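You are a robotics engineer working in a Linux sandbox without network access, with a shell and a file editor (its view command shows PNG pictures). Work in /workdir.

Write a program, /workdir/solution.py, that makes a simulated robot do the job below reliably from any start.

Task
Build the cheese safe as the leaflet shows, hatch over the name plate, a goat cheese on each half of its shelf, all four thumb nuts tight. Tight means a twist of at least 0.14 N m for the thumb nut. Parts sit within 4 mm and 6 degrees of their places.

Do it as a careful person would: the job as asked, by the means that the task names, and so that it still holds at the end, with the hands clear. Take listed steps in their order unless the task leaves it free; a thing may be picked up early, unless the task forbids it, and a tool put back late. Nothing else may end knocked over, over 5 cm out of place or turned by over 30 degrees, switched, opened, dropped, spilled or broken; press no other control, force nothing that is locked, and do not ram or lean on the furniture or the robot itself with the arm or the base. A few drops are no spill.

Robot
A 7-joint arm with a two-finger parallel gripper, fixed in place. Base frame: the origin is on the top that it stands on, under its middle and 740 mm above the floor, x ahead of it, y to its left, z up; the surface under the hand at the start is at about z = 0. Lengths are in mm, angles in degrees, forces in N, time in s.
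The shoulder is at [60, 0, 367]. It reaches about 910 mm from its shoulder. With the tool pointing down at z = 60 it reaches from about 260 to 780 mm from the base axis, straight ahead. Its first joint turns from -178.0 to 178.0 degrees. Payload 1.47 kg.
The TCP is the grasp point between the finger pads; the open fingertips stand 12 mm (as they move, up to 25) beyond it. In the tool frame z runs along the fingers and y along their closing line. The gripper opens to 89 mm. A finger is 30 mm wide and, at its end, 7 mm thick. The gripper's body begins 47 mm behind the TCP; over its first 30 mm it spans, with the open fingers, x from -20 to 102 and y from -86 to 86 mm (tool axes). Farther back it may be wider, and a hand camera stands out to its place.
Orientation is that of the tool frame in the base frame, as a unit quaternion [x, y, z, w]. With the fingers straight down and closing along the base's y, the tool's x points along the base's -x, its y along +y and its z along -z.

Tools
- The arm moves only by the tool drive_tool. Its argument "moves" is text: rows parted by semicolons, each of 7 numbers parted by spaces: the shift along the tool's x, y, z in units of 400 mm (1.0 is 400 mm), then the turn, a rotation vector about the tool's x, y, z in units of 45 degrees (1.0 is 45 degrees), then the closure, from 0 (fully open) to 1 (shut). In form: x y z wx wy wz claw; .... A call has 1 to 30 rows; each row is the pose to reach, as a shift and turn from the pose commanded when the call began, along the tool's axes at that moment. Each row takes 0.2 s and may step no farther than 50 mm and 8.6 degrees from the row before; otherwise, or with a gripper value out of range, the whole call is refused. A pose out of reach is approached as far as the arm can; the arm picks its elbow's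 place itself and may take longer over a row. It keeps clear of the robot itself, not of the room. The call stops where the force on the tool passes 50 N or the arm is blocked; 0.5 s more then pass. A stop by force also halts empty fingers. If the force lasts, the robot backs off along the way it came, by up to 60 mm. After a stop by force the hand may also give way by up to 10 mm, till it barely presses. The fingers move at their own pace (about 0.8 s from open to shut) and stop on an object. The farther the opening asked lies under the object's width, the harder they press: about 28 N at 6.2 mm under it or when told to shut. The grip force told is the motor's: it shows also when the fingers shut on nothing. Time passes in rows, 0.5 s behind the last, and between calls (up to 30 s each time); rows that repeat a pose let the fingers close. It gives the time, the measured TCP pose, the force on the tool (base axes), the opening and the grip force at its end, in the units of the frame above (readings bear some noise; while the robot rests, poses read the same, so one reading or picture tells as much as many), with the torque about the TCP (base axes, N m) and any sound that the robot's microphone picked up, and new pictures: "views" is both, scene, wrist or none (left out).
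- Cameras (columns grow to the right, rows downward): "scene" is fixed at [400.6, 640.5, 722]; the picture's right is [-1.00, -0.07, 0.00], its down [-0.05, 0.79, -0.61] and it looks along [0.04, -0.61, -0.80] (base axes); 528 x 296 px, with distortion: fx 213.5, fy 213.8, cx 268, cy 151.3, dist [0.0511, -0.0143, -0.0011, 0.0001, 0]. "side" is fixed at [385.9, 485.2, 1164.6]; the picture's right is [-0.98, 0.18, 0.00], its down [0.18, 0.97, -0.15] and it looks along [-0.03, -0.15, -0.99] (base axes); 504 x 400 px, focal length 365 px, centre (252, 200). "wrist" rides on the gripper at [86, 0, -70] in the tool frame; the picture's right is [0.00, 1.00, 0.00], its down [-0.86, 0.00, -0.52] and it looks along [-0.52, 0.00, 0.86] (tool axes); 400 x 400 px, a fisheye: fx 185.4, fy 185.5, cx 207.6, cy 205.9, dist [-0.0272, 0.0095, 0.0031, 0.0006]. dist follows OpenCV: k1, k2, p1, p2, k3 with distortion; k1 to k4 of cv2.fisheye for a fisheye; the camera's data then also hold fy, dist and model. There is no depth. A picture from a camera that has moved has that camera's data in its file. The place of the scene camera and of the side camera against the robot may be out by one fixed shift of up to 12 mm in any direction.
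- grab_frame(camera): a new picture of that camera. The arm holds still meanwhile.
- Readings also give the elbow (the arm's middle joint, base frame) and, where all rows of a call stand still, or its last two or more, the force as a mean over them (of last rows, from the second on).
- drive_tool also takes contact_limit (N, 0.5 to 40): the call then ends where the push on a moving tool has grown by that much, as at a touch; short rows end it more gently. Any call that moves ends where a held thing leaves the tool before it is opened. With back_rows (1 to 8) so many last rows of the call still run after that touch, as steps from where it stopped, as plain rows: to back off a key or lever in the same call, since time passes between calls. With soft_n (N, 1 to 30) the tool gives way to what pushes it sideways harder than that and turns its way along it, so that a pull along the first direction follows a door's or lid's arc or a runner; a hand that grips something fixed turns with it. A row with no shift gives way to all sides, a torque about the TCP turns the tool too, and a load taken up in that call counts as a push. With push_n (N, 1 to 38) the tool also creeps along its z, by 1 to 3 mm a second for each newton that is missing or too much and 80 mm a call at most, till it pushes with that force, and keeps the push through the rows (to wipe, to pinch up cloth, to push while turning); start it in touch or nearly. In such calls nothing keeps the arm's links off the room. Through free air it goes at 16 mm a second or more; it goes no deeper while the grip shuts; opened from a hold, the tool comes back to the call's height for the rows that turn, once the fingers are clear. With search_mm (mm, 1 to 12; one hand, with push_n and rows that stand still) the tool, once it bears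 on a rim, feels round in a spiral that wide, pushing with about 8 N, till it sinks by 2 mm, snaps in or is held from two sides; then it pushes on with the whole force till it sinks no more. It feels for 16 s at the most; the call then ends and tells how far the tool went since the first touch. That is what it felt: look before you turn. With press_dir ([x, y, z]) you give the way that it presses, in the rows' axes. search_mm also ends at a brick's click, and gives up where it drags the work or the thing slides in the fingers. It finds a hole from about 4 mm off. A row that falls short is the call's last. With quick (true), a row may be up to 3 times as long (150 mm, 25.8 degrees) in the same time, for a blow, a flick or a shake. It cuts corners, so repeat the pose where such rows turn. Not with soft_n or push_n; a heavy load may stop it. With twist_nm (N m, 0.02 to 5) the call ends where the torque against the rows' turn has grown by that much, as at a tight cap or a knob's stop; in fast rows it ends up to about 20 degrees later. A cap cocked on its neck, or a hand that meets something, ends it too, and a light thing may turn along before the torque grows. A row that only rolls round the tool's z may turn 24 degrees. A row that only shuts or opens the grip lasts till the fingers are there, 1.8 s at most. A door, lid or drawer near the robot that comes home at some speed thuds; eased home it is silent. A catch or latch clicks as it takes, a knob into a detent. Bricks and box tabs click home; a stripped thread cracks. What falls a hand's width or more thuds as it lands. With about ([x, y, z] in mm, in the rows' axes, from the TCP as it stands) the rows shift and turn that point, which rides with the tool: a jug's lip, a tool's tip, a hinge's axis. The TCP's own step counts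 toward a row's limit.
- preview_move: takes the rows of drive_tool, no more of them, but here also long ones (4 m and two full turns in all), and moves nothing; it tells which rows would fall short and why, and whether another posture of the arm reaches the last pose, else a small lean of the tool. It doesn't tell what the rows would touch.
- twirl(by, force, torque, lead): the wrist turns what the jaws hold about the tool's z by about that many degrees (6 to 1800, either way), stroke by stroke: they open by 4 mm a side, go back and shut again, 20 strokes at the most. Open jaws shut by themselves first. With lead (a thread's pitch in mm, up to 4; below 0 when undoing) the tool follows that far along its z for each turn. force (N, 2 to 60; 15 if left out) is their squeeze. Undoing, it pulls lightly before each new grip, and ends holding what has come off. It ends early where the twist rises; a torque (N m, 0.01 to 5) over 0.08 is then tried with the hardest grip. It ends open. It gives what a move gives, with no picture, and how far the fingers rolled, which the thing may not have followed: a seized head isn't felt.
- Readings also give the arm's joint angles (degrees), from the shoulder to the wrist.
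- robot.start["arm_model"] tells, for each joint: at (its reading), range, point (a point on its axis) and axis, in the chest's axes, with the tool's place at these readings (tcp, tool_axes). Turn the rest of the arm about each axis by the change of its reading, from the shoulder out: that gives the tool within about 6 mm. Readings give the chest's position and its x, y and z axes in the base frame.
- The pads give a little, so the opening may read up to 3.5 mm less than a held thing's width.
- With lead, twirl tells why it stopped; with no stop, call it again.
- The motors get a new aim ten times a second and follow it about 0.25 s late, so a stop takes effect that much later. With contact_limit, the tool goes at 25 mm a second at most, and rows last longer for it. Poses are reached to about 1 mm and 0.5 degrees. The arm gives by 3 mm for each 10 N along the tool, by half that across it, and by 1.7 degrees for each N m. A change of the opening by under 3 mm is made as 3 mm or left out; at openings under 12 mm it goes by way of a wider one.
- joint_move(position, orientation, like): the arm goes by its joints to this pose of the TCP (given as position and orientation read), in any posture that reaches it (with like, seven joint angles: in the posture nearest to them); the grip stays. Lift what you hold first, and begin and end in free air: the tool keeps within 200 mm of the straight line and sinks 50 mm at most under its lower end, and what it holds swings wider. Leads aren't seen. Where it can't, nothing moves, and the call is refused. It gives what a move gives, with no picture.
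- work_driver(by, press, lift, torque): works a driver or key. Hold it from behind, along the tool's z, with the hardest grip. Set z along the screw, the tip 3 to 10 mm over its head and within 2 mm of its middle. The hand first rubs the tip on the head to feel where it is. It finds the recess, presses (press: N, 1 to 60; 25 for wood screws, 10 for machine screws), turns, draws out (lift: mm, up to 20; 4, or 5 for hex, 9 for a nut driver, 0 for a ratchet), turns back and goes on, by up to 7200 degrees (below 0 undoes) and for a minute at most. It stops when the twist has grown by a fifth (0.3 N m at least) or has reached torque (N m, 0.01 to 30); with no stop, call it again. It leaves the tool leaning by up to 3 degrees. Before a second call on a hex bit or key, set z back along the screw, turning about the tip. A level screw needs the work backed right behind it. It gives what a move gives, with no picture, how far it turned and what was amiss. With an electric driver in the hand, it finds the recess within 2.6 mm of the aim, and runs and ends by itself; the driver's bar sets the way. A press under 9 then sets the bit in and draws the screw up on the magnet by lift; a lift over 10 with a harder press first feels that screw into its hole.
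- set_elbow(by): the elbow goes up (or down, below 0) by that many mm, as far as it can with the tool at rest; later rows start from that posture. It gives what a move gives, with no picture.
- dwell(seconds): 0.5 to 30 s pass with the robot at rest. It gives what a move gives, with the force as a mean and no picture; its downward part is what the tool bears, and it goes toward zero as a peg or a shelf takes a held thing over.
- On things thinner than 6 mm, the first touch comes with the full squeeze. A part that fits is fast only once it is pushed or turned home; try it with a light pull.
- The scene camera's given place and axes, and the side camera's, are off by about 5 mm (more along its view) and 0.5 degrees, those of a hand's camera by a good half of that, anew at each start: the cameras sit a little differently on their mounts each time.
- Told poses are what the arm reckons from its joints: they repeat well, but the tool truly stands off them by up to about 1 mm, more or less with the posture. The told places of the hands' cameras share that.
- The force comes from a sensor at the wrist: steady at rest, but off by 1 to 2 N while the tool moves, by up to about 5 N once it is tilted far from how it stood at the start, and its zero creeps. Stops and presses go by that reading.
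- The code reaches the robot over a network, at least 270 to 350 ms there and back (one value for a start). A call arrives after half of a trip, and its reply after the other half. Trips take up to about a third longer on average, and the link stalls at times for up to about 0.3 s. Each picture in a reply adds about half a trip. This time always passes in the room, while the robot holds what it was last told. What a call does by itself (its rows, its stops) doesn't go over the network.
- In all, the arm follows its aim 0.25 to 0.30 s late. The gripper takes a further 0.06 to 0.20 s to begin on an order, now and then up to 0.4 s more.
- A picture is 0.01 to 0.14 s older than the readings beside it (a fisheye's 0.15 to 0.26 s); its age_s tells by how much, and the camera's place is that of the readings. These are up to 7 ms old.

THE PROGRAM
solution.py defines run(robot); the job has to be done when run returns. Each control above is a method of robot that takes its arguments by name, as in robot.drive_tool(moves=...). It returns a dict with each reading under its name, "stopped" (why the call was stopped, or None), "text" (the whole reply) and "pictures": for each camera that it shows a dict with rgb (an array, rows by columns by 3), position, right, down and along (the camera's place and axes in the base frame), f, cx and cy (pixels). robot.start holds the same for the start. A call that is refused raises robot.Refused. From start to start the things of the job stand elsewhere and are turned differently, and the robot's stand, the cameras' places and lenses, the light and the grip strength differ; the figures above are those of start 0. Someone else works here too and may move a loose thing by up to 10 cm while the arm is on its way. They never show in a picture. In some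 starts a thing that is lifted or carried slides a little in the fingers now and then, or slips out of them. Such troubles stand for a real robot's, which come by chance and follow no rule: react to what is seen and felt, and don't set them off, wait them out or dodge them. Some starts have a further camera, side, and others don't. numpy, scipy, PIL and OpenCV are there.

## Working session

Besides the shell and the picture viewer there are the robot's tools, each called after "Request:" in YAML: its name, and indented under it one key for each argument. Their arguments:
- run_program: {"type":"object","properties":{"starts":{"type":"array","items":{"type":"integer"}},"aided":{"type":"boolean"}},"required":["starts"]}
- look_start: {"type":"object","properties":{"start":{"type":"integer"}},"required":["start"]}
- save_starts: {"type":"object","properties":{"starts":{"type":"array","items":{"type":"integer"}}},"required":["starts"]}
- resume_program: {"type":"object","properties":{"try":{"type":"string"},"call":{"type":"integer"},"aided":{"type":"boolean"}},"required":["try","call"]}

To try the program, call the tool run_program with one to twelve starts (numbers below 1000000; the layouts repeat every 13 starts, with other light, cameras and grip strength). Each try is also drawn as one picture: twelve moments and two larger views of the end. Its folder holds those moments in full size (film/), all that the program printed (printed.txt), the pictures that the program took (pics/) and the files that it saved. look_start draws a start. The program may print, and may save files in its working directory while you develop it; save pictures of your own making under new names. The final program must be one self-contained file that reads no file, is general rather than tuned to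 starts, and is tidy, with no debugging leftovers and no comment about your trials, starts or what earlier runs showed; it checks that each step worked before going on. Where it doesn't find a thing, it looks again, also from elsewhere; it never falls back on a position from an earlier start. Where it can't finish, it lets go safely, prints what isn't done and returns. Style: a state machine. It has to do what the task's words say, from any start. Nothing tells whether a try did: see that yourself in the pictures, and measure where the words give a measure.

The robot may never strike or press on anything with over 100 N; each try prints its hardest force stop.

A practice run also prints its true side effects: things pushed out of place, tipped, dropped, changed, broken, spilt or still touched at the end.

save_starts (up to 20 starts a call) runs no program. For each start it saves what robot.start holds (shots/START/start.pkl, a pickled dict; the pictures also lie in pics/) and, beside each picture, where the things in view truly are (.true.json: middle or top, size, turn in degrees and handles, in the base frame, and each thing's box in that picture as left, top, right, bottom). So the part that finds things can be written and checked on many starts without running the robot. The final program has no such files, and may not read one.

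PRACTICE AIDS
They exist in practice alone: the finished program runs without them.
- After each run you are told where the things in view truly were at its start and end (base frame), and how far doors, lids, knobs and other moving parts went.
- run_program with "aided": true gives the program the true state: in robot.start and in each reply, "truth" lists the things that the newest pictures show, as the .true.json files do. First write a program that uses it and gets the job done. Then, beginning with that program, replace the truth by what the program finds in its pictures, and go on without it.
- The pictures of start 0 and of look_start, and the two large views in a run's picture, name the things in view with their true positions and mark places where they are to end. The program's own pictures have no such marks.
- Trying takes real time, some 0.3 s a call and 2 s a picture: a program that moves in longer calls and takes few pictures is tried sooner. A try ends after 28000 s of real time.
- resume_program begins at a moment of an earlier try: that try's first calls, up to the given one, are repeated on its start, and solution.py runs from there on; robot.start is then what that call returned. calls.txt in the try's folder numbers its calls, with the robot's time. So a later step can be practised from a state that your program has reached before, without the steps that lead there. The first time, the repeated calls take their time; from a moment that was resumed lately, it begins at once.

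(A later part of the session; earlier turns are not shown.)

```bash
cd /workdir; cat src/h_robot.py src/i_room.py src/j_seat.py
```

```text
# ---------------------------------------------------------------- driving the robot

FULLY_OPEN = 88.9
GIVE = np.r_[0.15, 0.15, 0.3, np.radians([1.7] * 3)]  # how the tool gives, along its axes, for a N or a N m


class Arm:
    """The robot's controls in terms of poses. `tool` is the commanded pose, reckoned as the camera's told place is."""

    def __init__(self, robot):
        self.robot, self.kinematics = robot, Kinematics(robot.start)
        self.mount, self.bias = np.eye(4), np.eye(4)
        self._read(robot.start)
        self.tool, self.asked = self.reading, self.opening

    def _read(self, reply):
        self.reading = pose(Rotation.from_quat(reply['orientation']).as_matrix(), reply['position'])
        self.posture = np.array(reply['joint angles'], float)
        self.wrench = np.r_[reply['force'], reply['wrist_torque']]
        self.opening, self.squeeze, self.stopped = reply['opening'], reply['finger_force'], reply.get('stopped')

    def _call(self, control, target=None, **arguments):
        """Runs a control that is to bring the tool to the target. Returns whether it did."""
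        try:
            reply = control(**arguments)
        except self.robot.Refused as refusal:
            raise Trouble(f'a move was refused: {refusal}') from refusal
        self._read(reply)
        reached = self.reading @ self.bias
        arrived = target is not None and not self.stopped and all(np.less(apart(reached, target), (8, 4)))
        self.tool = target if arrived else reached
        return arrived

    def attempt(self, *targets, step=25.0, **options):
        """Moves the tool straight through the targets, in rows of `step` at most. Returns whether it got there."""
        rows, last = [], self.tool
        for target in targets:
            distance, turning = apart(last, target)
            n = max(1, math.ceil(distance / step - 0.01), math.ceil(turning / min(6, step)))
            rows += [blend(last, target, (i + 1) / n) for i in range(n)]
            last = target
        closure = np.clip(1 - self.asked / FULLY_OPEN, 0, 1)
        for batch in (rows[i:i + 30] for i in range(0, len(rows), 30)):
            twists = [untwist(inverse(self.tool) @ row) / np.repeat([400, math.pi / 4], 3) for row in batch]
            moves = '; '.join(' '.join(f'{value:.6f}' for value in (*row, closure)) for row in twists)
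            if not self._call(self.robot.drive_tool, batch[-1], moves=moves, **options):
                return False
        return True

    def move(self, *targets, **options):
        if not self.attempt(*targets, **options):
            raise Trouble(self.stopped or 'the arm fell short')

    def grip(self, opening):
        self.asked = opening
        self.move(self.tool)

    def swing(self, postures):
        """Turns the joints through the postures, in legs so short that the tool's path is the planned one."""
        for a, b in zip(postures, postures[1:]):
            for q in np.linspace(a, b, 1 + math.ceil((np.abs(b - a) / (45, 30, 45, 35, 60, 45, 120)).max()))[1:]:
                target = self.kinematics.chain(q)[0][0]
                if not self._call(self.robot.joint_move, target, position=target[:3, 3].tolist(), like=q.tolist(),
                                  orientation=Rotation.from_matrix(target[:3, :3]).as_quat().tolist()):
                    raise Trouble(self.stopped or 'the arm fell short')

    def twirl(self, **arguments):
        self._call(self.robot.twirl, **arguments)
        self.asked = self.opening

    def look(self):
        view = View(self.robot.grab_frame(camera='wrist')['pictures']['wrist'], self.opening, self.mount)
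        self.tool, self.bias = view.tool, inverse(self.reading) @ view.tool
        return view

    def deflection(self, wrench):
        """The twist by which the tool gives to a force and a torque, these in the room's axes."""
        return GIVE * (wrench.reshape(2, 3) @ self.tool[:3, :3]).ravel()


def lattice(pitches, reaches):
    """Offsets (x, y, yaw) on a grid with these pitches, nearest first, within an ellipsoid with these half axes."""
    axes = [np.arange(-int(reach / pitch), int(reach / pitch) + 1) * pitch for pitch, reach in zip(pitches, reaches)]
    spots = np.array(list(itertools.product(*axes)))
    away = np.linalg.norm(spots / np.maximum(reaches, 1e-6), axis=1)
    return [flat(*spots[i]) for i in np.argsort(away, kind='stable')[1:] if away[i] <= 1.01]


class Feeler:
    """Lowers a held part by touch. The part is told to be at `place @ offset @ part`, where `offset` is found on the way."""

    def __init__(self, arm, held, place):
        self.arm, self.held, self.place, self.zero = arm, held, place, arm.wrench
        self.offset, self.part = LEVEL, inverse(place) @ arm.tool @ held

    @property
    def force(self):
        """The force on the part, in the axes of its place."""
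        return (self.arm.wrench - self.zero)[:3] @ self.place[:3, :3]

    @property
    def height(self):
        """How high the part truly is over its place."""
        return (self.offset @ self.part)[2, 3] + GIVE[2] * self.force[2]

    def go(self, *parts, offset=None, **options):
        self.offset, self.part = self.offset if offset is None else offset, parts[-1]
        self.arm.move(*(self.place @ self.offset @ part @ inverse(self.held) for part in parts), **options)

    def relax(self):
        """Lets the offset follow the forces from the side."""
        wrench = (self.arm.wrench - self.zero) * (1, 1, 0, 1, 1, 1)
        wrench -= np.clip(wrench, *np.outer((-1, 1), np.repeat([0.3, 0.025], 3)))
        eased = self.arm.tool @ twist(self.arm.deflection(wrench))
        self.offset = inverse(self.place) @ eased @ self.held @ inverse(self.part)

    def lower(self, goal, step, touch, offsets=(), pivot=(0, 0, 0)):
        """Moves the part to `goal` step by step. Where it lands on something, tries the offsets. Returns whether it got there."""
        start, corners = self.part, np.array([[-LONG, 0, 0], [LONG, 0, 0]])
        n = max(1, math.ceil(np.abs(apply(goal, corners) - apply(start, corners))[:, 2].max() / step))
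        for i in range(1, n + 1):
            self.relax()
            self.go(blend(start, goal, i / n), **({'step': 5, 'contact_limit': touch} if step > 5 else {'step': 2}))
            if self.force[2] > touch and not self._search(offsets, pivot, touch):
                return False
        return True

    def _search(self, offsets, pivot, touch):
        landed, origin, lift = self.part, self.offset, shift(z=0.5 * self.force[2] + 0.8)
        deeper = shift(z=min(0, 0.3 * (self.force[2] - touch) - 0.45)) @ landed
        for offset in offsets:
            here, there = inverse(about(pivot, offset) @ origin) @ self.offset, about(pivot, offset) @ origin
            self.go(here @ lift @ landed, here @ lift @ landed, lift @ landed, lift @ landed, deeper, offset=there)
            if self.force[2] < 0.8 * touch:
                return True
        return False

    def nudge(self, direction, farthest, step, touch, back):
        """Shifts the part sideways till it bears on something, then back by `back`."""
        for _ in range(math.ceil(farthest / step)):
            self.go(self.part, offset=shift(*step * direction) @ self.offset)
            if -self.force @ direction > touch:
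                break
        self.relax()
        self.go(self.part, offset=shift(*-back * direction) @ self.offset)

    def unload(self):
        self.relax()
        self.go(shift(z=GIVE[2] * max(self.force[2] - 0.5, 0)) @ self.part)


# ---------------------------------------------------------------- what stands where

FIXTURES = (BASE, ROOF, SHELF, RACK, TRAY, LEAFLET, BOARD)
SMALL_PARTS = {POST: 4, CHEESE: 2, NUT: 4}
# the least support with which a thing counts as seen from close by
SEEN = {BASE: 0.4, RACK: 0.35, ROOF: 0.4, SHELF: 0.4, POST: 0.5, CHEESE: 0.4, NUT: 0.4, LONG_SCREEN: 0.35, SHORT_SCREEN: 0.35, HATCH: 0.35}


class Room:
    """The things that are known, and leads to small parts that still want a close look."""

    def __init__(self):
        self.things, self.leads, self.maps = [], [], None
        self.covers = []  # the things that hide the table in the maps

    def all(self, shape):
        return [thing for thing in self.things if thing.shape is shape]

    def one(self, shape):
        return next(iter(self.all(shape)), None)

    def besides(self, thing):
        return [other for other in self.things if other is not thing and other.carrier is not thing]

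    def put(self, thing, T):
        """Moves a thing and what it carries."""
        motion = T @ inverse(thing.pose)
        for part in with_riders(thing, self.things):
            part.pose = motion @ part.pose

    def find_fixtures(self, views):
        maps = Maps(views, (200, 0), 860, 4)
        for shape in FIXTURES:
            if not self.one(shape):
                found = [(score + fit(thing, nearest_views(views, thing.middle, 6), self.things, (6, 4, 3, 2)), thing)
                         for score, thing in search(shape, maps, self.things, 4)]
                score, thing = max(found, key=lambda pair: pair[0], default=(0, None))
                note('fixture', shape.name, [round(pair[0], 2) for pair in found], thing and thing.pose[:2, 3])
                if score > 0.7:
                    self.things.append(thing)
                    self.things += [Thing(panel, thing.pose @ rack_seat(x), thing) for x, panel in zip(RACK_SLOTS, RACKED) if shape is RACK]

    def find_leads(self, views):
        """Notes where the small parts that are still missing may be, the likeliest first."""
        middles = np.array([thing.middle[:2] for thing in self.things if thing.shape is not LEAFLET])
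        low, high = middles.min(0), middles.max(0)
        self.maps, self.leads = Maps(views, (low + high) / 2, (high - low).max() / 2 + 280, 2.5), []
        self.covers = [Thing(thing.shape, thing.pose) for thing in self.things if thing.shape in (ROOF, SHELF) and not thing.carrier]
        for shape, count in SMALL_PARTS.items():
            if len(self.all(shape)) < count:
                found = search(shape, self.maps, [STAND] + self.things, 10)
                if shape is not POST:
                    found = [(score * (0.2 + self.maps.colour_at('wood', 0, thing.middle + oval(40, 40, 0)).mean()), thing) for score, thing in found]
                else:
                    found = [(0.2 * score + self._best(thing, [thing.pose], nearest_views(views, thing.middle, 5)), thing) for score, thing in found]
                leads = []
                for _, thing in sorted(found, key=lambda pair: -pair[0]):
                    if len(leads) < count + 3 and not any(collide(thing, lead) for lead in leads):
                        leads.append(thing)
                note('leads', shape.name, [(round(score, 2), thing.middle.round()) for score, thing in found if thing in leads])
                self.leads += leads

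    def next_lead(self):
        """The likeliest place of a missing part where no known thing is."""
        self.leads = [lead for lead in self.leads if len(self.all(lead.shape)) < SMALL_PARTS[lead.shape]
                      and not any(collide(lead, thing) for thing in self.things)]
        return self.leads.pop(0) if self.leads else None

    def _best(self, thing, guesses, views):
        """Moves the thing to the best fit among the guessed poses and their variants. Returns its support."""
        fits = []
        for guess in guesses:
            for T in variants(Thing(thing.shape, guess)):
                self.put(thing, T)
                fits.append((settle(thing, views, self.things), thing.pose))
        score, T = max(fits, key=lambda pair: pair[0])
        self.put(thing, T)
        return score

    def refind(self, thing, views):
        """Measures a thing in close views, where it was or else near by. Returns whether they show it."""
        if thing.carrier:
            seen = self.refind(thing.carrier, views)
            return seen and fit(thing, views, self.things, (3, 2, 1.5), SEATED, thing.pose) > SEEN[thing.shape]
        known, others = thing.pose, self.besides(thing)
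        score = self._best(thing, [known], views)
        if score < SEEN[thing.shape] + 0.2:
            taken = [STAND] + others + [lead for lead in self.leads if not collide(lead, Thing(thing.shape, known))]
            guesses = [found.pose for _, found in search(thing.shape, Maps(views, thing.middle, 150 + thing.shape.radius, 2.5), taken, 2)]
            if thing.shape is BASE:
                guesses = [T if T[:3, 0] @ known[:3, 0] > 0 else T @ turn(Z, 180) for T in guesses]
            score = self._best(thing, [thing.pose] + guesses, views)
        note('refind', thing.shape.name, round(score, 2), thing.middle.round(1), np.round(apart(known, thing.pose), 1))
        if score < SEEN[thing.shape]:
            self.put(thing, known)
        return score >= SEEN[thing.shape]

    def in_place(self, thing, views):
        """Whether the views show a part where it has been put, measured against what carries it."""
        fit(thing.carrier, views, self.things, (3, 2, 1.5), ((2, 2, 0.7), (0.15, 0.15, 0.7)))
        seen, loose = Thing(thing.shape, thing.pose), thing.shape is CHEESE
        score = fit(seen, views, self.besides(thing), (4, 3, 2, 1.5), ((6, 6, 2), (1, 1, 0.01)) if loose else ((2, 2, 3), (1, 1, 2)))
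        distance, turning = apart(thing.pose, seen.pose)
        note('placed', thing.shape.name, round(score, 2), vp(inverse(thing.pose) @ seen.pose))
        if loose and score > SEEN[CHEESE]:
            thing.pose = seen.pose
        return score > SEEN[thing.shape] and distance < (10 if loose else 3) and turning < 4

    def bare_spots(self, radius, thing):
        """Places on the table, within easy reach, where the survey showed nothing and no other thing stands."""
        grid = np.array(list(itertools.product(np.arange(-300.0, 800, 20), np.arange(-700.0, 700, 20), [0])))
        reach = np.linalg.norm(grid[:, :2] - SHOULDER[:2], axis=1)
        grid, reach = grid[(reach > 230) & (reach < 700)], reach[(reach > 230) & (reach < 700)]
        around = grid[:, None] + np.vstack([oval(radius + 25, radius + 25, 0), oval(radius / 2, radius / 2, 0, 6)])
        wood = np.max([self.maps.colour_at('wood', 0, around)] + [cover.distance(around) < 25 for cover in self.covers], 0).min(1)
        room = np.min([other.distance(grid + (0, 0, z)) for other in [STAND] + self.besides(thing) for z in (4, 60)], 0) - radius
        cost = np.abs(reach - 450) / 150 + np.clip(110 - room, 0, None) / 25 + np.linalg.norm(grid - thing.middle, axis=1) / 400
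        spots = []
        for i in np.argsort(cost):
            if wood[i] > 0.4 and room[i] > 12 and len(spots) < 8 and all(np.linalg.norm(grid[i] - spot) > 45 for spot in spots):
                spots.append(grid[i])
        return spots


def rack_seat(x):
    return flat(x, 0, -90, SLOT_FLOOR)


def name_plate_score(base, views, others):
    """How much more like a pale plate the middle of the base's -y side looks than that of its +y side."""
    plate = [(x, -86.5, z) for x in range(-28, 29, 7) for z in (12, 17)]
    slate = [(side * x, -86.5, 14) for side in (1, -1) for x in range(46, 80, 7)]
    scores = []
    for T in (base.pose, base.pose @ turn(Z, 180)):
        points, total, weights = apply(T, plate + slate), 0.0, 0.05
        for view in views:
            ray, pixels = view.eye - points.mean(0), view.project(points)
            on, beside = np.split(view.shows(pixels) & view.open_to(points, others), [len(plate)])
            if unit(ray) @ T[:3, 1] < -0.3 and on.mean() > 0.5 and beside.mean() > 0.3:
                blue = np.split(view.sample(pixels)[:, 2] / view.light, [len(plate)])
                weight = (unit(ray) @ T[:3, 1] * 300 / np.linalg.norm(ray)) ** 2
                total, weights = total + weight * (blue[0][on].mean() - blue[1][beside].mean()), weights + weight
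        scores.append(total / weights)
    note('facing', np.round(scores, 2))
    return scores[0] - scores[1]


# ---------------------------------------------------------------- joints made by touch

HOVER = 9.0  # how high a part waits over the first thing that it could meet


def come_to_rest(feeler, touch=3.0, tolerance=2.6):
    """Lowers the part until it is borne. Returns whether that is at the height of its place."""
    borne = not feeler.lower(shift(z=-2 * tolerance), 1.2, touch)
    note('rest', borne, round(feeler.height, 1), feeler.force.round(1))
    return borne and abs(feeler.height) < tolerance


def seat_post(feeler, entry):
    """Over the rod and into the socket. The post is left to the outside of its play, which gives the panels more room."""
    if not (feeler.lower(shift(z=entry - 9), 2.6, 7, lattice((2.5, 2.5, 1), (6, 6, 0))) and feeler.lower(shift(z=8.5), 25, 12)
            and feeler.lower(shift(z=2), 1.3, 2.5, lattice((0.8, 0.8, 2), (1.7, 1.7, 6.5)))):
        return False
    feeler.nudge(-unit(X + Y), 3.5, 1.2, 1.2, 0)
    return come_to_rest(feeler)


def seat_panel(feeler, entry, half, start, slant, inward):
    """The lower corner on the camera's side goes into its groove, `inward` of its place, and on to the groove's bottom.
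    Then the other corner, which was `slant` higher, comes down."""
    lead = np.sign(apply(inverse(feeler.held), CAMERA[:3, 3])[0])
    corner, sway = (lead * half, 0, 0), math.degrees(0.7 / (2 * half))
    slanted = about(corner, turn(Y, lead * math.degrees(slant / (2 * half))))
    feeler.go(shift(z=start + 5) @ slanted, offset=shift(-lead * inward))
    if not feeler.lower(shift(z=entry - 4) @ slanted, 1, 0.9, lattice((1.8, 0.7, 1), (3.7, 2.9, 0))):
        return False
    feeler.nudge(lead * X, 8, 1.0, 0.9, 0.2)
    return (feeler.lower(shift(z=entry - 4), 1.3, 0.9, lattice((0.6, 1, sway), (1.3, 0, 5.2 * sway)), corner)
            and feeler.lower(shift(z=entry - 10), 2, 2, lattice((0.6, 1, sway), (1.3, 0, 3.2 * sway)), corner)
            and feeler.lower(shift(z=4), 13, 12) and come_to_rest(feeler, feeler.force[2] + 6, 5))


def seat_plate(feeler, entry):
    """The shelf between the posts, or the roof onto the rods."""
    return (feeler.lower(shift(z=entry - 6), 1, 1.0, lattice((0.8, 0.8, 0.45), (2.5, 2.5, 1.4)))
            and feeler.lower(shift(z=3), 11, 9) and come_to_rest(feeler, max(4.0, feeler.force[2] + 2)))


def seat_nut(feeler, entry):
    """Onto the tip of the rod, as far as it goes without turning."""
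    if not feeler.lower(shift(z=entry - 1.5), 0.8, 3, lattice((1.2, 1.2, 1), (3.7, 3.7, 0))):
        return False
    feeler.lower(shift(z=-2), 0.8, 3)
    note('nut at', round(feeler.height, 1), feeler.force.round(1))
    return True


def seat(feeler, shape, goal):
    """Brings the held part from its hover to rest at the goal. Returns whether it is there."""
    if shape is CHEESE:
        feeler.lower(shift(z=-1.5), 1.5, 0.6)
        return abs(feeler.height) < 7
    if not goal.carrier:
        return come_to_rest(feeler, 1.0, 6)
    if shape is POST:
        return seat_post(feeler, goal.entry)
    if shape is NUT:
        return seat_nut(feeler, goal.entry)
    if shape in (SHELF, ROOF):
        return seat_plate(feeler, goal.entry)
    if shape is HATCH and goal.job:
        return seat_panel(feeler, SOCKET_FLOOR + POST_HEIGHT - DECK, LONG, goal.entry, 6.5, 0.8)
    return seat_panel(feeler, goal.entry, shape.high[0], goal.entry, 12, 2)
```

```bash
cd /workdir; cat src/k_build.py; cat dev/hook.py dev/build.sh
```

```text
# ---------------------------------------------------------------- the job

class Job:
    """A part's place on the base, and the height at which the part first meets what is built."""

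    def __init__(self, name, shape, seat, meets):
        self.name, self.shape, self.seat, self.entry = name, shape, seat, meets - seat[2, 3]
        self.part = None


def leaflet_steps():
    shelf, top = DECK + SCREEN_HEIGHT, SOCKET_FLOOR + POST_HEIGHT
    upper, nuts = shelf + SHELF_PLATE, top + ROOF_PLATE
    corners = list(zip(('front left', 'front right', 'back right', 'back left'), CORNERS, range(0, 360, 90)))

    def screens(tier, z):
        return [Job(f'{tier} back screen', LONG_SCREEN, flat(0, ROD_Y, 0, z), top),
                Job(f'{tier} left screen', SHORT_SCREEN, flat(-ROD_X, 0, 90, z), top),
                Job(f'{tier} right screen', SHORT_SCREEN, flat(ROD_X, 0, 90, z), top)]

    return [[Job(f'{name} post', POST, flat(a * ROD_X, b * ROD_Y, yaw, SOCKET_FLOOR), ROD_TOP) for name, (a, b), yaw in corners],
            screens('lower', DECK),
            [Job('shelf', SHELF, shift(z=shelf), top)],
            [Job(f'{name} cheese', CHEESE, shift(x, 0, upper), upper) for name, x in (('left', -45), ('right', 45))],
            screens('upper', upper),
            [Job('roof', ROOF, shift(z=top), ROD_TOP)],
            [Job(f'{name} nut', NUT, shift(a * ROD_X, b * ROD_Y, nuts), ROD_TOP) for name, (a, b), _ in corners],
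            [Job('hatch', HATCH, shift(0, -ROD_Y, DECK), nuts + NUT_HEIGHT)]]


class Goal(namedtuple('Goal', 'job carrier seat rest entry')):
    """Where a thing is to go: `seat` is an upright frame on the carrier or the table, `rest` the thing's pose in it."""

    @property
    def frame(self):
        return self.carrier.pose @ self.seat if self.carrier else self.seat

    @property
    def place(self):
        return self.frame @ self.rest


State = enum.Enum('State', 'SURVEY INSPECT ORIENT CHOOSE LOCATE GRASP CARRY INSERT TIGHTEN RELEASE CHECK RECOVER PARK SEEK RETIRE DONE')
SURVEY_HEIGHT = 325.0
MOST_SURVEYS, MOST_SETBACKS, MOST_TROUBLES = 6, 9, 60
TIGHT = 0.2  # N m; the task asks for 0.14


class Builder:
    """The state machine. Each state is a method that returns the next state or raises Trouble."""

    def __init__(self, robot):
        self.arm, self.room, self.steps = Arm(robot), Room(), leaflet_steps()
        self.planner = Planner(self.arm.kinematics)
        self.thing = self.plan = self.held = None  # the thing at hand, the plan for it, and its pose in the tool's frame
        self.way = None  # the way out into free air, while the hand is down among things
        self.views, self.surveys, self.oriented = [], 0, False
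        self.setbacks, self.troubles = Counter(), 0

    def run(self, state=State.SURVEY):
        while state is not State.DONE:
            checkpoint(self, state)
            try:
                state = getattr(self, state.name.lower())()
            except Trouble as trouble:
                print(f'{state.name.lower()}: {trouble}')
                self.troubles += 1
                state = State.RECOVER if self.troubles < MOST_TROUBLES else State.RETIRE

    # ---- moving and looking

    @property
    def load(self):
        """The grasp as it truly is, if something is held."""
        return None if self.held is None else self.plan.pick.grasp._replace(tool=inverse(self.held))

    def obstacles(self, without=None):
        return Obstacles([thing for thing in self.room.things + self.room.leads if thing is not without])

    def travel(self, posture):
        self.withdraw()
        self.arm.swing(self.planner.swing(self.arm.posture, posture, self.obstacles(), self.arm.opening, self.load))

    def withdraw(self, **options):
        """Goes out into free air, from where the tool stands, alongside the planned way."""
        if self.way:
            points = np.array(self.way.tools)[:, :3, 3]
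            nearest = np.linalg.norm(points - self.arm.tool[:3, 3], axis=1).argmin()
            self.arm.move(*(shift(*point - points[nearest]) @ self.arm.tool for point in points[nearest + 1:]), **options)
            self.way = None

    def look_at(self, target, least_height, count=2, views=()):
        """The given views and more of a point, each from another side."""
        views = list(views)
        for _ in range(count):
            posture = self.planner.viewpoint(target, self.obstacles(), self.arm.opening, self.arm.posture, least_height,
                                             [view.eye for view in views], self.load)
            if posture is not None:
                self.travel(posture)
                views.append(self.arm.look())
        return views

    def measure_load(self, view):
        """Finds how the thing sits in the fingers, where it may have slid or swung. Returns it as it is in the view."""
        fits, pad = [], view.tool @ shift(z=14)
        for slide, swing in ((0, 0), (0, 4), (0, -4), (5, 0), (5, 6), (5, -6), (0, 10), (0, -10), (10, 0)):
            thing = Thing(self.thing.shape, pad @ shift(z=slide) @ turn(Y, swing) @ shift(z=-14) @ self.held)
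            score = fit(thing, [view], self.room.things, (6, 4, 2.5, 1.5), ((1.5, 0.6, 2), (0.9, 3, 0.9)), pad)
            fits.append((score - 0.004 * sum(apart(view.tool @ self.held, thing.pose)), thing))
        score, thing = max(fits, key=lambda pair: pair[0])
        note('in hand', round(score, 2), vp(inverse(pad) @ thing.pose @ self.plan.pick.grasp.tool @ shift(z=14)), self.arm.opening, [round(f[0], 2) for f in fits])
        self.held = inverse(view.tool) @ thing.pose
        return thing

    def holds(self):
        grasp = self.plan.pick.grasp
        return self.arm.squeeze > 0.5 if grasp.shape is CHEESE else abs(self.arm.opening - grasp.width - 0.5) < 3

    def check_grip(self):
        if not self.holds():
            raise Trouble(f'the fingers do not hold the {self.thing.shape.name}')

    # ---- planning

    @property
    def open_jobs(self):
        """What is left of the first step that is not finished."""
        return next((jobs for step in self.steps if (jobs := [job for job in step if not job.part])), [])

    def goals(self, shape, jobs):
        return [Goal(job, self.room.one(BASE), job.seat, mirror, job.entry) for job in jobs if job.shape is shape and not job.part
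                for mirror in shape.mirrors if mirror[2, 2] > 0]

    def direct_plan(self, thing, things, goals, patience=0.5):
        return self.planner.carry(thing, fitting_grasps(thing.shape), goals, things, patience) if upright(thing) else None

    def detour(self, thing, things, goals, twice):
        """A plan that stands the thing where it has a direct plan to the goals, or that lays it down to that end."""
        shape = thing.shape
        grasps = [grasp for grasp in moving_grasps(thing) if self.planner.access(grasp, thing.pose, things)]
        options = [(self.standing_places, lambda goal: self.direct_plan(standing(shape, goal.place), things, goals, 99))]
        if twice:
            options.append((self.lying_places, lambda goal: self.detour(Thing(shape, goal.place), things, goals, False)))
        for places, useful in options if grasps else ():
            for place in places(thing)[:None if twice else 3]:
                plan = self.planner.carry(thing, grasps, place, things, 1.0 if twice else 99, useful)
                if plan:
                    return plan
        return None

    def loose_parts(self, shapes):
        built = [job.part for step in self.steps for job in step]
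        return [thing for thing in self.room.things if thing.shape in shapes and thing not in built and self.setbacks[thing] < MOST_SETBACKS]

    def shut_in(self, thing):
        """Whether a part could no longer be taken once the safe is built up to the step that wants it."""
        base, coming = self.room.one(BASE), []
        for step in self.steps:
            coming += [Thing(job.shape, base.pose @ job.seat) for job in step if not job.part]
            if step[0].shape is thing.shape:
                break
        things = Obstacles(self.room.besides(thing) + coming)
        return not any(self.planner.access(grasp, thing.pose, things) for grasp in moving_grasps(thing))

    def standing_places(self, thing):
        """Lists of goals, a list for each place, where a thing may be put down upright."""
        shape = thing.shape
        if shape in RACKED:
            rack = self.room.one(RACK)
            seats = [rack_seat(x) for x, panel in zip(RACK_SLOTS, RACKED) if panel.high[0] == shape.high[0]]
            return [[Goal(None, rack, seat, mirror, RACK_TOP - SLOT_FLOOR) for mirror in shape.mirrors] for seat in seats
                    if all(other.distance(apply(rack.pose @ seat, shape.middle)) > 0 for other in self.room.things)]
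        rests = [turn(Z, yaw) @ mirror for yaw in range(0, 360, 30) for mirror in (shape.mirrors if shape is POST else [LEVEL])]
        return [[Goal(None, None, shift(*spot), rest, 0) for rest in rests] for spot in self.room.bare_spots(shape.high[1], thing)]

    def lying_places(self, thing):
        """Lists of goals where a post or a nut may be laid down."""
        shape = thing.shape
        rests = [lying(shape, shape.high[0]) @ turn(Z, roll) for roll in range(0, 360, 90 if shape is POST else 30)]
        return [[Goal(None, None, flat(*spot[:2], yaw), rest, 0) for yaw in range(0, 360, 45) for rest in rests]
                for spot in (self.room.bare_spots(shape.radius, thing) if shape in (POST, NUT) else ())]

    def make_plan(self, thing, detours=True):
        """A plan that puts the thing in its place, or else one that brings it nearer to such a plan."""
        things, shape = self.obstacles(thing), thing.shape
        plan = self.direct_plan(thing, things, self.goals(shape, self.open_jobs))
        if plan or not detours:
            return plan
        goals = self.goals(shape, self.open_jobs) or self.goals(shape, itertools.chain(*self.steps))
        if any(self.planner.access(grasp, goal.place, things) for grasp in fitting_grasps(shape) for goal in goals):
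            return self.detour(thing, things, goals, True)
        return None

    def reroute(self, goals):
        """Plans anew to take the load, as it is held now, to the first of the goals that it can go to."""
        things = self.obstacles()
        for goal in goals:
            put = self.planner.access(self.load, goal.place, things)
            if put:
                self.plan = self.plan._replace(put=put, goal=goal)
                return True
        return False

    # ---- states

    def survey(self):
        """Looks over the whole table from two arcs."""
        arm, self.thing, self.surveys = self.arm, None, self.surveys + 1
        if self.surveys > MOST_SURVEYS:
            return State.RETIRE
        arm.grip(FULLY_OPEN)
        if not self.room.things:
            arm.move(shift(z=max(0, SURVEY_HEIGHT - arm.tool[2, 3])) @ arm.tool)
        things, views, side = self.obstacles(), [], (-1) ** self.surveys
        for radius, headings in ((340, np.arange(120, -125, -20)), (560, np.arange(-120, 145, 15))):
            for heading in headings + 5 * (self.surveys - 1):
                tool = flat(*SHOULDER[:2], heading) @ downward((radius, 0, SURVEY_HEIGHT), 90 * side, 15)
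                posture = next((q for q in arm.kinematics.postures(tool) if self.planner.room(q, things, FULLY_OPEN) > SWING_ROOM), None)
                if posture is not None:
                    self.travel(posture)
                    views.append(arm.look())
            side = -side
        if not self.room.things:
            calibrate(views)
        self.room.find_fixtures(views)
        if not all(self.room.one(shape) for shape in (BASE, ROOF, SHELF, RACK)):
            return State.SURVEY
        if not self.oriented:
            calibrate(views, [thing for thing in self.room.things if thing.shape in (BASE, ROOF, SHELF, TRAY)])
            note('mount', vp(arm.mount))
        self.room.find_leads(views)
        self.views = views
        return State.INSPECT

    def inspect(self):
        """Takes a close look at one lead."""
        lead = self.room.next_lead()
        if not lead:
            if any(len(self.room.all(shape)) < count for shape, count in SMALL_PARTS.items()):
                return State.SURVEY
            return State.CHOOSE if self.oriented else State.ORIENT
        self.room.leads.append(lead)
        views = self.look_at(lead.middle, CRUISE if len(self.room.all(POST)) < 4 else 130)
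        self.room.leads.pop()
        if views and self.room.refind(lead, views):
            self.room.things.append(lead)
        return State.INSPECT

    def orient(self):
        """Finds the side of the base with the name plate."""
        base, views = self.room.one(BASE), self.views
        for side in (1, -1, 0):
            score = name_plate_score(base, views, self.room.things)
            if abs(score) > 0.12:
                base.pose, self.oriented = base.pose @ turn(Z, 0 if score > 0 else 180), True
                return State.CHOOSE
            views = views + self.look_at(apply(base.pose, (0, 150 * side, 0)), CRUISE, 3 * abs(side))
        print('the front of the base cannot be told')
        return State.SURVEY

    def choose(self):
        """Picks the next part: one that the safe would shut in, else one that can go straight to its place, else any of the step."""
        if not self.open_jobs:
            return State.RETIRE
        parts = sorted(self.loose_parts([job.shape for job in self.open_jobs]),
                       key=lambda thing: (self.setbacks[thing] // 3, np.linalg.norm(thing.middle - self.arm.tool[:3, 3])))
        for things, detours in ((filter(self.shut_in, self.loose_parts([SHELF, ROOF, *SMALL_PARTS])), True), (parts, False), (parts, True)):
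            for self.thing in things:
                if self.make_plan(self.thing, detours):
                    return State.LOCATE
        print('no part of this step can be taken')
        return State.RETIRE

    def locate(self):
        """Measures the thing at hand from close by, and plans its move."""
        thing = self.thing
        self.views = self.look_at(thing.middle, 130)
        if not self.views or not self.room.refind(thing, self.views):
            return State.SEEK
        self.plan = self.make_plan(thing)
        if not self.plan:
            raise Trouble(f'the {thing.shape.name} cannot be taken as it lies')
        note('plan', thing.shape.name, self.plan.goal.job and self.plan.goal.job.name, 'cost %.1f' % self.plan.cost, vp(self.plan.pick.grasp.tool), self.plan.goal.place[:3, 3].round())
        return State.GRASP

    def grasp(self):
        """Goes down to the thing, takes a last look at it, grips it and lifts it."""
        arm, thing, pick = self.arm, self.thing, self.plan.pick
        grasp = pick.grasp
        arm.grip(grasp.opening)
        self.travel(pick.empty.posture)
        self.way = pick.empty
< truncated lines 293-301 >
...ck.place)[0] > 8:
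            raise Trouble(f'the {thing.shape.name} is not where it was')
        tool = thing.pose @ grasp.tool
        arm.move(shift(*0.9 * (pick.empty.tools[3] - pick.empty.tools[0])[:3, 3]) @ tool)
        if not arm.attempt(tool, step=4, contact_limit=5):
            raise Trouble(f'the fingers met something at the {thing.shape.name}')
        zero = arm.wrench
        for opening in (54.6, 51.4, 48.2) if thing.shape is CHEESE else (0,):
            arm.grip(opening)
            if arm.squeeze > 2:
                break
        note('grip', arm.opening, arm.squeeze, (arm.wrench - zero).round(2))
        if thing.shape is NUT and abs(arm.opening - 16) < 1.5:
            thing.pose = thing.pose @ about(NUT.middle, turn(X, 180))
            raise Trouble('the nut has its neck where its head was taken to be')
        self.check_grip()
        self.held, self.way = inverse(grasp.tool), pick.loaded
        self.room.things.remove(thing)
        arm.move(arm.tool @ twist(arm.deflection((arm.wrench - zero) * (1, 1, 0, 0, 0, 0))))
        self.withdraw(step=12)
        self.check_grip()
        return State.CARRY

    def carry(self):
        """Brings the thing to a hover over its goal, measuring both as it comes near."""
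        arm, goal, put = self.arm, self.plan.goal, self.plan.put
        self.travel(put.loaded.posture)
        hover = goal.entry + HOVER
        for reaches in ((6, 4, 3, 2), (3, 2, 1.5), (2, 1.5)):
            self.check_grip()
            view = arm.look()
            load = self.measure_load(view)
            if goal.carrier:
                before = goal.carrier.pose
                score = fit(goal.carrier, [view], self.room.things + [load], reaches, ((2, 2, 0.7), (0.15, 0.15, 0.7)))
                note('carrier', round(score, 2), vp(inverse(before) @ goal.carrier.pose))
                if score < SEEN[goal.carrier.shape] and not self.room.refind(goal.carrier, self.look_at(goal.carrier.middle, CRUISE)):
                    raise Trouble(f'the {goal.carrier.shape.name} is not where it was')
            tool = goal.place @ inverse(self.held)
            if np.any(np.greater(apart(tool, put.loaded.tools[0]), (8, 4))) or not np.array_equal(arm.tool, view.tool):
                self.withdraw()
                if not self.reroute([goal]):
                    raise Trouble(f'the {load.shape.name} cannot go to its place as it is held')
                self.setbacks[self.thing] += 0.5
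                return State.CARRY if self.setbacks[self.thing] < MOST_SETBACKS else State.PARK
            target, self.way = shift(z=hover) @ tool, put.loaded
            off = apart(arm.tool, target)[0]
            rises = [(T - put.loaded.tools[0])[:3, 3] for T in put.loaded.tools[::-1]]
            arm.move(*[shift(*rise) @ tool for rise in rises if hover + 5 < rise[2] < arm.tool[2, 3] - tool[2, 3] + 5], target, step=15)
            if off < 2.5:
                break
        return State.INSERT

    def insert(self):
        arm, goal, thing = self.arm, self.plan.goal, self.thing
        feeler = Feeler(arm, self.held @ inverse(goal.rest), goal.frame)
        seated = seat(feeler, thing.shape, goal)
        note('seat', seated, 'height %.1f' % feeler.height, vp(feeler.offset), feeler.force.round(1))
        if not seated:
            raise Trouble(f'the {thing.shape.name} does not go in')
        self.check_grip()
        if thing.shape is NUT and goal.job:
            return State.TIGHTEN
        feeler.unload()
        return State.RELEASE

    def tighten(self):
        """Runs the nut down its rod, then feels whether it takes the twist."""
        arm = self.arm
        for _ in range(4):
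            reply = arm.robot.twirl(by=1800, force=20, torque=TIGHT, lead=1.0)
            arm._read(reply)
            arm.tool, arm.asked = arm.reading @ arm.bias, arm.opening
            note('twirl', arm.tool[:3, 3], arm.posture, [line for line in reply['text'].split('\n') if not line.startswith(('clock', 'position', 'orient', 'joint a', 'elbow', 'chest', 'truth'))])
            if arm.stopped or '180' not in reply['text'].split('clock')[0] and arm.tool[2, 3] < self.plan.goal.place[2, 3] + 42.5:
                break
        arm.grip(0)
        zero = arm.wrench
        for i in range(4):
            arm.attempt(arm.tool @ turn(Z, 1.5), step=1)
            note('twist', arm.opening, arm.squeeze, (arm.wrench - zero).round(3))
            if abs((arm.wrench - zero)[5]) > 0.17:
                break
        return State.RELEASE

    def release(self):
        goal, thing, put = self.plan.goal, self.thing, self.plan.put
        self.held, self.way = None, put.empty
        thing.pose, thing.carrier = standing(thing.shape, goal.place).pose, goal.carrier
        self.room.things.append(thing)
        self.arm.grip(put.grasp.opening)
        self.withdraw()
        if goal.job:
            return State.CHECK
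        self.setbacks[thing] += 1
        return State.LOCATE if self.setbacks[thing] < MOST_SETBACKS else State.CHOOSE

    def check(self):
        """Looks whether the part has stayed in its place; if in doubt, from more sides."""
        thing, job, views = self.thing, self.plan.goal.job, [self.arm.look()]
        for more in (0, 2):
            views = self.look_at(thing.middle, CRUISE, more, views)
            if self.room.in_place(thing, views):
                job.part = thing
                return State.CHOOSE
        raise Trouble(f'the {job.name} is not in its place')

    def recover(self):
        """Backs the hand out. What it still holds is tried again or put down, what it has lost is looked for."""
        arm, thing = self.arm, self.thing
        self.setbacks[thing] += 1
        arm.move(arm.tool)
        if self.held is not None and self.holds():
            self.withdraw(step=8)
            return State.CARRY if self.setbacks[thing] % 3 >= 1 else State.PARK
        lost = self.held is not None
        if lost:
            self.drop()
        if self.way:
            arm.grip(max(arm.opening, self.plan.pick.grasp.opening))
            self.withdraw(step=8)
        return State.SEEK if lost else State.CHOOSE if thing and self.oriented else State.INSPECT

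    def drop(self):
        """Takes a lost load to be back where it came from, in its goal, or else on the table under the hand."""
        thing, plan, here = self.thing, self.plan, self.arm.tool @ self.held
        if np.linalg.norm((here - plan.pick.place)[:2, 3]) < 30:
            thing.pose = plan.pick.place
        elif np.linalg.norm((here - plan.goal.place)[:2, 3]) < 30:
            thing.pose, thing.carrier = standing(thing.shape, plan.goal.place).pose, plan.goal.carrier
        else:
            thing.pose, thing.carrier = shift(*(here - plan.pick.place)[:2, 3]) @ plan.pick.place, None
        self.room.things.append(thing)
        self.held = None

    def park(self):
        """Plans to put the load down, so that it can be taken anew."""
        thing = self.thing
        places = self.standing_places(thing) + self.lying_places(thing)
        if thing.shape in (ROOF, SHELF):
            places.append([Goal(None, None, levelled(self.plan.pick.place), LEVEL, 0)])
        if self.setbacks[thing] < 2 * MOST_SETBACKS and self.reroute(itertools.chain(*places)):
            return State.CARRY
        return State.RETIRE

    def seek(self):
        """Looks from higher up for a thing that is not where it was; failing that, over the whole table."""
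        thing = self.thing
        self.setbacks[thing] += 0.5
        views = self.look_at(thing.middle, CRUISE, 3)
        if views and self.room.refind(thing, views):
            return State.CHOOSE
        if views and thing.carrier and thing.shape not in RACKED:
            thing.carrier = None
            if self.room.refind(thing, views):
                return State.CHOOSE
        print(f'the {thing.shape.name} is lost from sight')
        self.room.things.remove(thing)
        return State.SURVEY

    def retire(self):
        """Lets go, takes the hand away and says how things stand."""
        arm = self.arm
        try:
            if self.held is not None:
                arm.attempt(shift(z=-lowest(arm.tool, arm.opening, self.load)) @ arm.tool, step=4, contact_limit=3)
                arm.grip(self.plan.pick.grasp.opening)
                self.held, self.way = None, None
                arm.move(arm.tool @ shift(z=-BACK_OFF))
            self.withdraw()
            arm.attempt(shift(z=max(0, CRUISE + 60 - lowest(arm.tool, arm.opening))) @ arm.tool)
        except Trouble as trouble:
            print(f'retire: {trouble}')
        undone = [job.name for step in self.steps for job in step if not job.part]
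        print('not done: ' + ', '.join(undone) if undone else 'the cheese safe is built')
        return State.DONE


def standing(shape, T):
    """The thing at that pose, with a post's z axis taken upward."""
    return Thing(shape, T @ POST.mirrors[1] if shape is POST and T[2, 2] < -0.5 else T)


def run(robot):
    Builder(robot).run()


# ================= development hook (not part of the final program)
import pickle, os, time, sys, json
np.set_printoptions(precision=2, suppress=True, linewidth=200)
SHAPES = {k: v for k, v in list(globals().items()) if isinstance(v, Shape)}
DEV = dict(calls=0, clock=0, folder=os.getcwd(), t0=time.process_time(), log=[], pics={}, truth={})
def vp(T):
    v = untwist(T); return np.r_[v[:3], np.degrees(v[3:])].round(2)
def fmt(a):
    if isinstance(a, (list, tuple, np.ndarray)): return '(' + ' '.join(fmt(x) for x in a) + ')'
    return '%g' % round(float(a), 2) if isinstance(a, (float, np.floating)) else str(a)
def note(*a): print('  [%d]' % DEV['calls'], *map(fmt, a))
class Proxy:
    def __init__(s, robot): s.r, s.start, s.Refused = robot, robot.start, robot.Refused
    def __getattr__(s, name):
        def call(**kw):
            DEV['calls'] += 1
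            try: d = getattr(s.r, name)(**kw)
            except s.r.Refused as e:
                DEV['log'].append((DEV['calls'], name, kw, str(e))); raise
            DEV['clock'] = d.get('clock', DEV['clock'])
            for c in d.get('pictures', {}).values(): c['call'] = DEV['calls']
            DEV['log'].append((DEV['calls'], name, kw, {k: v for k, v in d.items() if k != 'pictures'}))
            t = d.get('text', '')
            for line in t.split('\n'):
                if 'sound' in line.lower(): note('!!', line[:100])
            if d.get('stopped'): note('stopped', name, d['stopped'][:110])
            return d
        return call
_view_init = View.__init__
def _init(self, picture, opening, mount):
    _view_init(self, picture, opening, mount); self.source = picture.get('source') or (RUN_TAG, picture.get('call'))
    DEV['pics'][self.source[1]] = opening
View.__init__ = _init
@functools.cache
def picture_index(tag):
    import glob
    folder = os.path.dirname(glob.glob('/workdir/runs/*/tag_' + tag)[0])
    calls = [c for c, name, kw, d in pickle.load(open(folder + '/log.pkl', 'rb'))[0] if name == 'grab_frame']
    files = sorted(glob.glob(folder + '/pics/*_wrist.png'), key=lambda f: int(os.path.basename(f).split('_')[0]))
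    return dict(zip(calls, files[-len(calls):]))
def find_picture(source):
    f = picture_index(source[0])[source[1]]
    c = json.load(open(f[:-3] + 'json')); c['rgb'] = cv2.imread(f)[:, :, ::-1]; c['source'] = source; return c
class Saver(pickle.Pickler):
    def persistent_id(s, o):
        if isinstance(o, Shape): return next((('shape', k) for k, v in SHAPES.items() if v is o), None)
        if isinstance(o, View): return ('view', o.source, o.opening)
        if isinstance(o, Maps): return ('maps', [(v.source, v.opening) for v in o.views], o.origin + (o.size - 1) / 2 * o.step, o.size * o.step / 2 - 0.01, o.step)
        if isinstance(o, Proxy): return ('robot',)
        if isinstance(o, type) and o.__name__ in globals(): return ('class', o.__name__)
        if o is s.mount: return ('mount',)
class Loader(pickle.Unpickler):
    def persistent_load(s, i):
        def view(source, opening):
            if source not in s.cache: s.cache[source] = View(find_picture(source), opening, s.mount)
            return s.cache[source]
        if i[0] == 'shape': return SHAPES[i[1]]
        if i[0] == 'class': return globals()[i[1]]
        if i[0] == 'view': return view(*i[1:])
        if i[0] == 'maps': return Maps([view(*v) for v in i[1]], *i[2:])
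        return s.robot if i[0] == 'robot' else s.mount
def save_state(b, state, path):
    with open(path, 'wb') as f:
        pickle.dump((b.arm.mount, state.name, DEV['calls']), f); s = Saver(f); s.mount = b.arm.mount; s.dump(b)
def load_state(path, robot=None):
    with open(path, 'rb') as f:
        mount, state, DEV['calls'] = pickle.load(f); s = Loader(f); s.mount, s.robot, s.cache = mount, robot, {}
        return s.load(), State[state]
def checkpoint(b, state):
    if not RUN_TAG: return
    print('%s call %d t %.0f cpu %.0f' % (state.name, DEV['calls'], DEV['clock'], time.process_time() - DEV['t0']), flush=True)
    os.makedirs('st', exist_ok=True); save_state(b, state, 'st/%d_%s.pkl' % (DEV['calls'], state.name))
    if STOP(b, state): raise SystemExit
RUN_TAG, RESUME = None, {}
def STOP(b, state): return False
def run(robot):
    global RUN_TAG
    import glob, io, contextlib, traceback
    robot = Proxy(robot)
    out = open('trace.txt', 'w', buffering=1)
    RUN_TAG = 'x%d_%d' % (time.time_ns(), os.getpid())
    open('tag_' + RUN_TAG, 'w').close()
    with contextlib.redirect_stdout(out):
        try:
            if 'arm_model' in robot.start and not RESUME: Builder(robot).run()
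            else:
                path = RESUME['path'] if 'path' in RESUME else min(RESUME['paths'], key=lambda p: np.linalg.norm(load_state(p)[0].arm.posture - robot.start['joint angles']))
                b, state = load_state(path, robot); b.run(State[RESUME['state']] if 'state' in RESUME else state)
        except SystemExit: pass
        except Exception: traceback.print_exc(file=out)
    pickle.dump((DEV['log'], DEV['pics']), open('log.pkl', 'wb')); out.close()
    L = open('trace.txt').read().split('\n')
    import resource
    print('\n'.join([l[:110] for l in L[:-3] if l[:1].islower()][-4:] + [l[:110] for l in L[-3:]]), resource.getrusage(0).ru_maxrss // 1000, 'MB')
def skipping():
    _choose = Builder.choose
    def choose(s):
        st = _choose(s)
        if st is State.RETIRE and s.open_jobs:
            for j in s.open_jobs: j.part = True; print('skipped', j.name)
            return State.CHOOSE
        return st
    Builder.choose = choose
def only(*keep):
    global leaflet_steps
    _steps = leaflet_steps
    leaflet_steps = lambda: [s for i, s in enumerate(_steps()) if i in keep]
#!/bin/bash
# development build: sources + hook + optional extra python text
cd /workdir; cat src/*.py dev/hook.py > solution.py; echo "$1" >> solution.py; python -c "import ast;ast.parse(open('solution.py').read())"
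```

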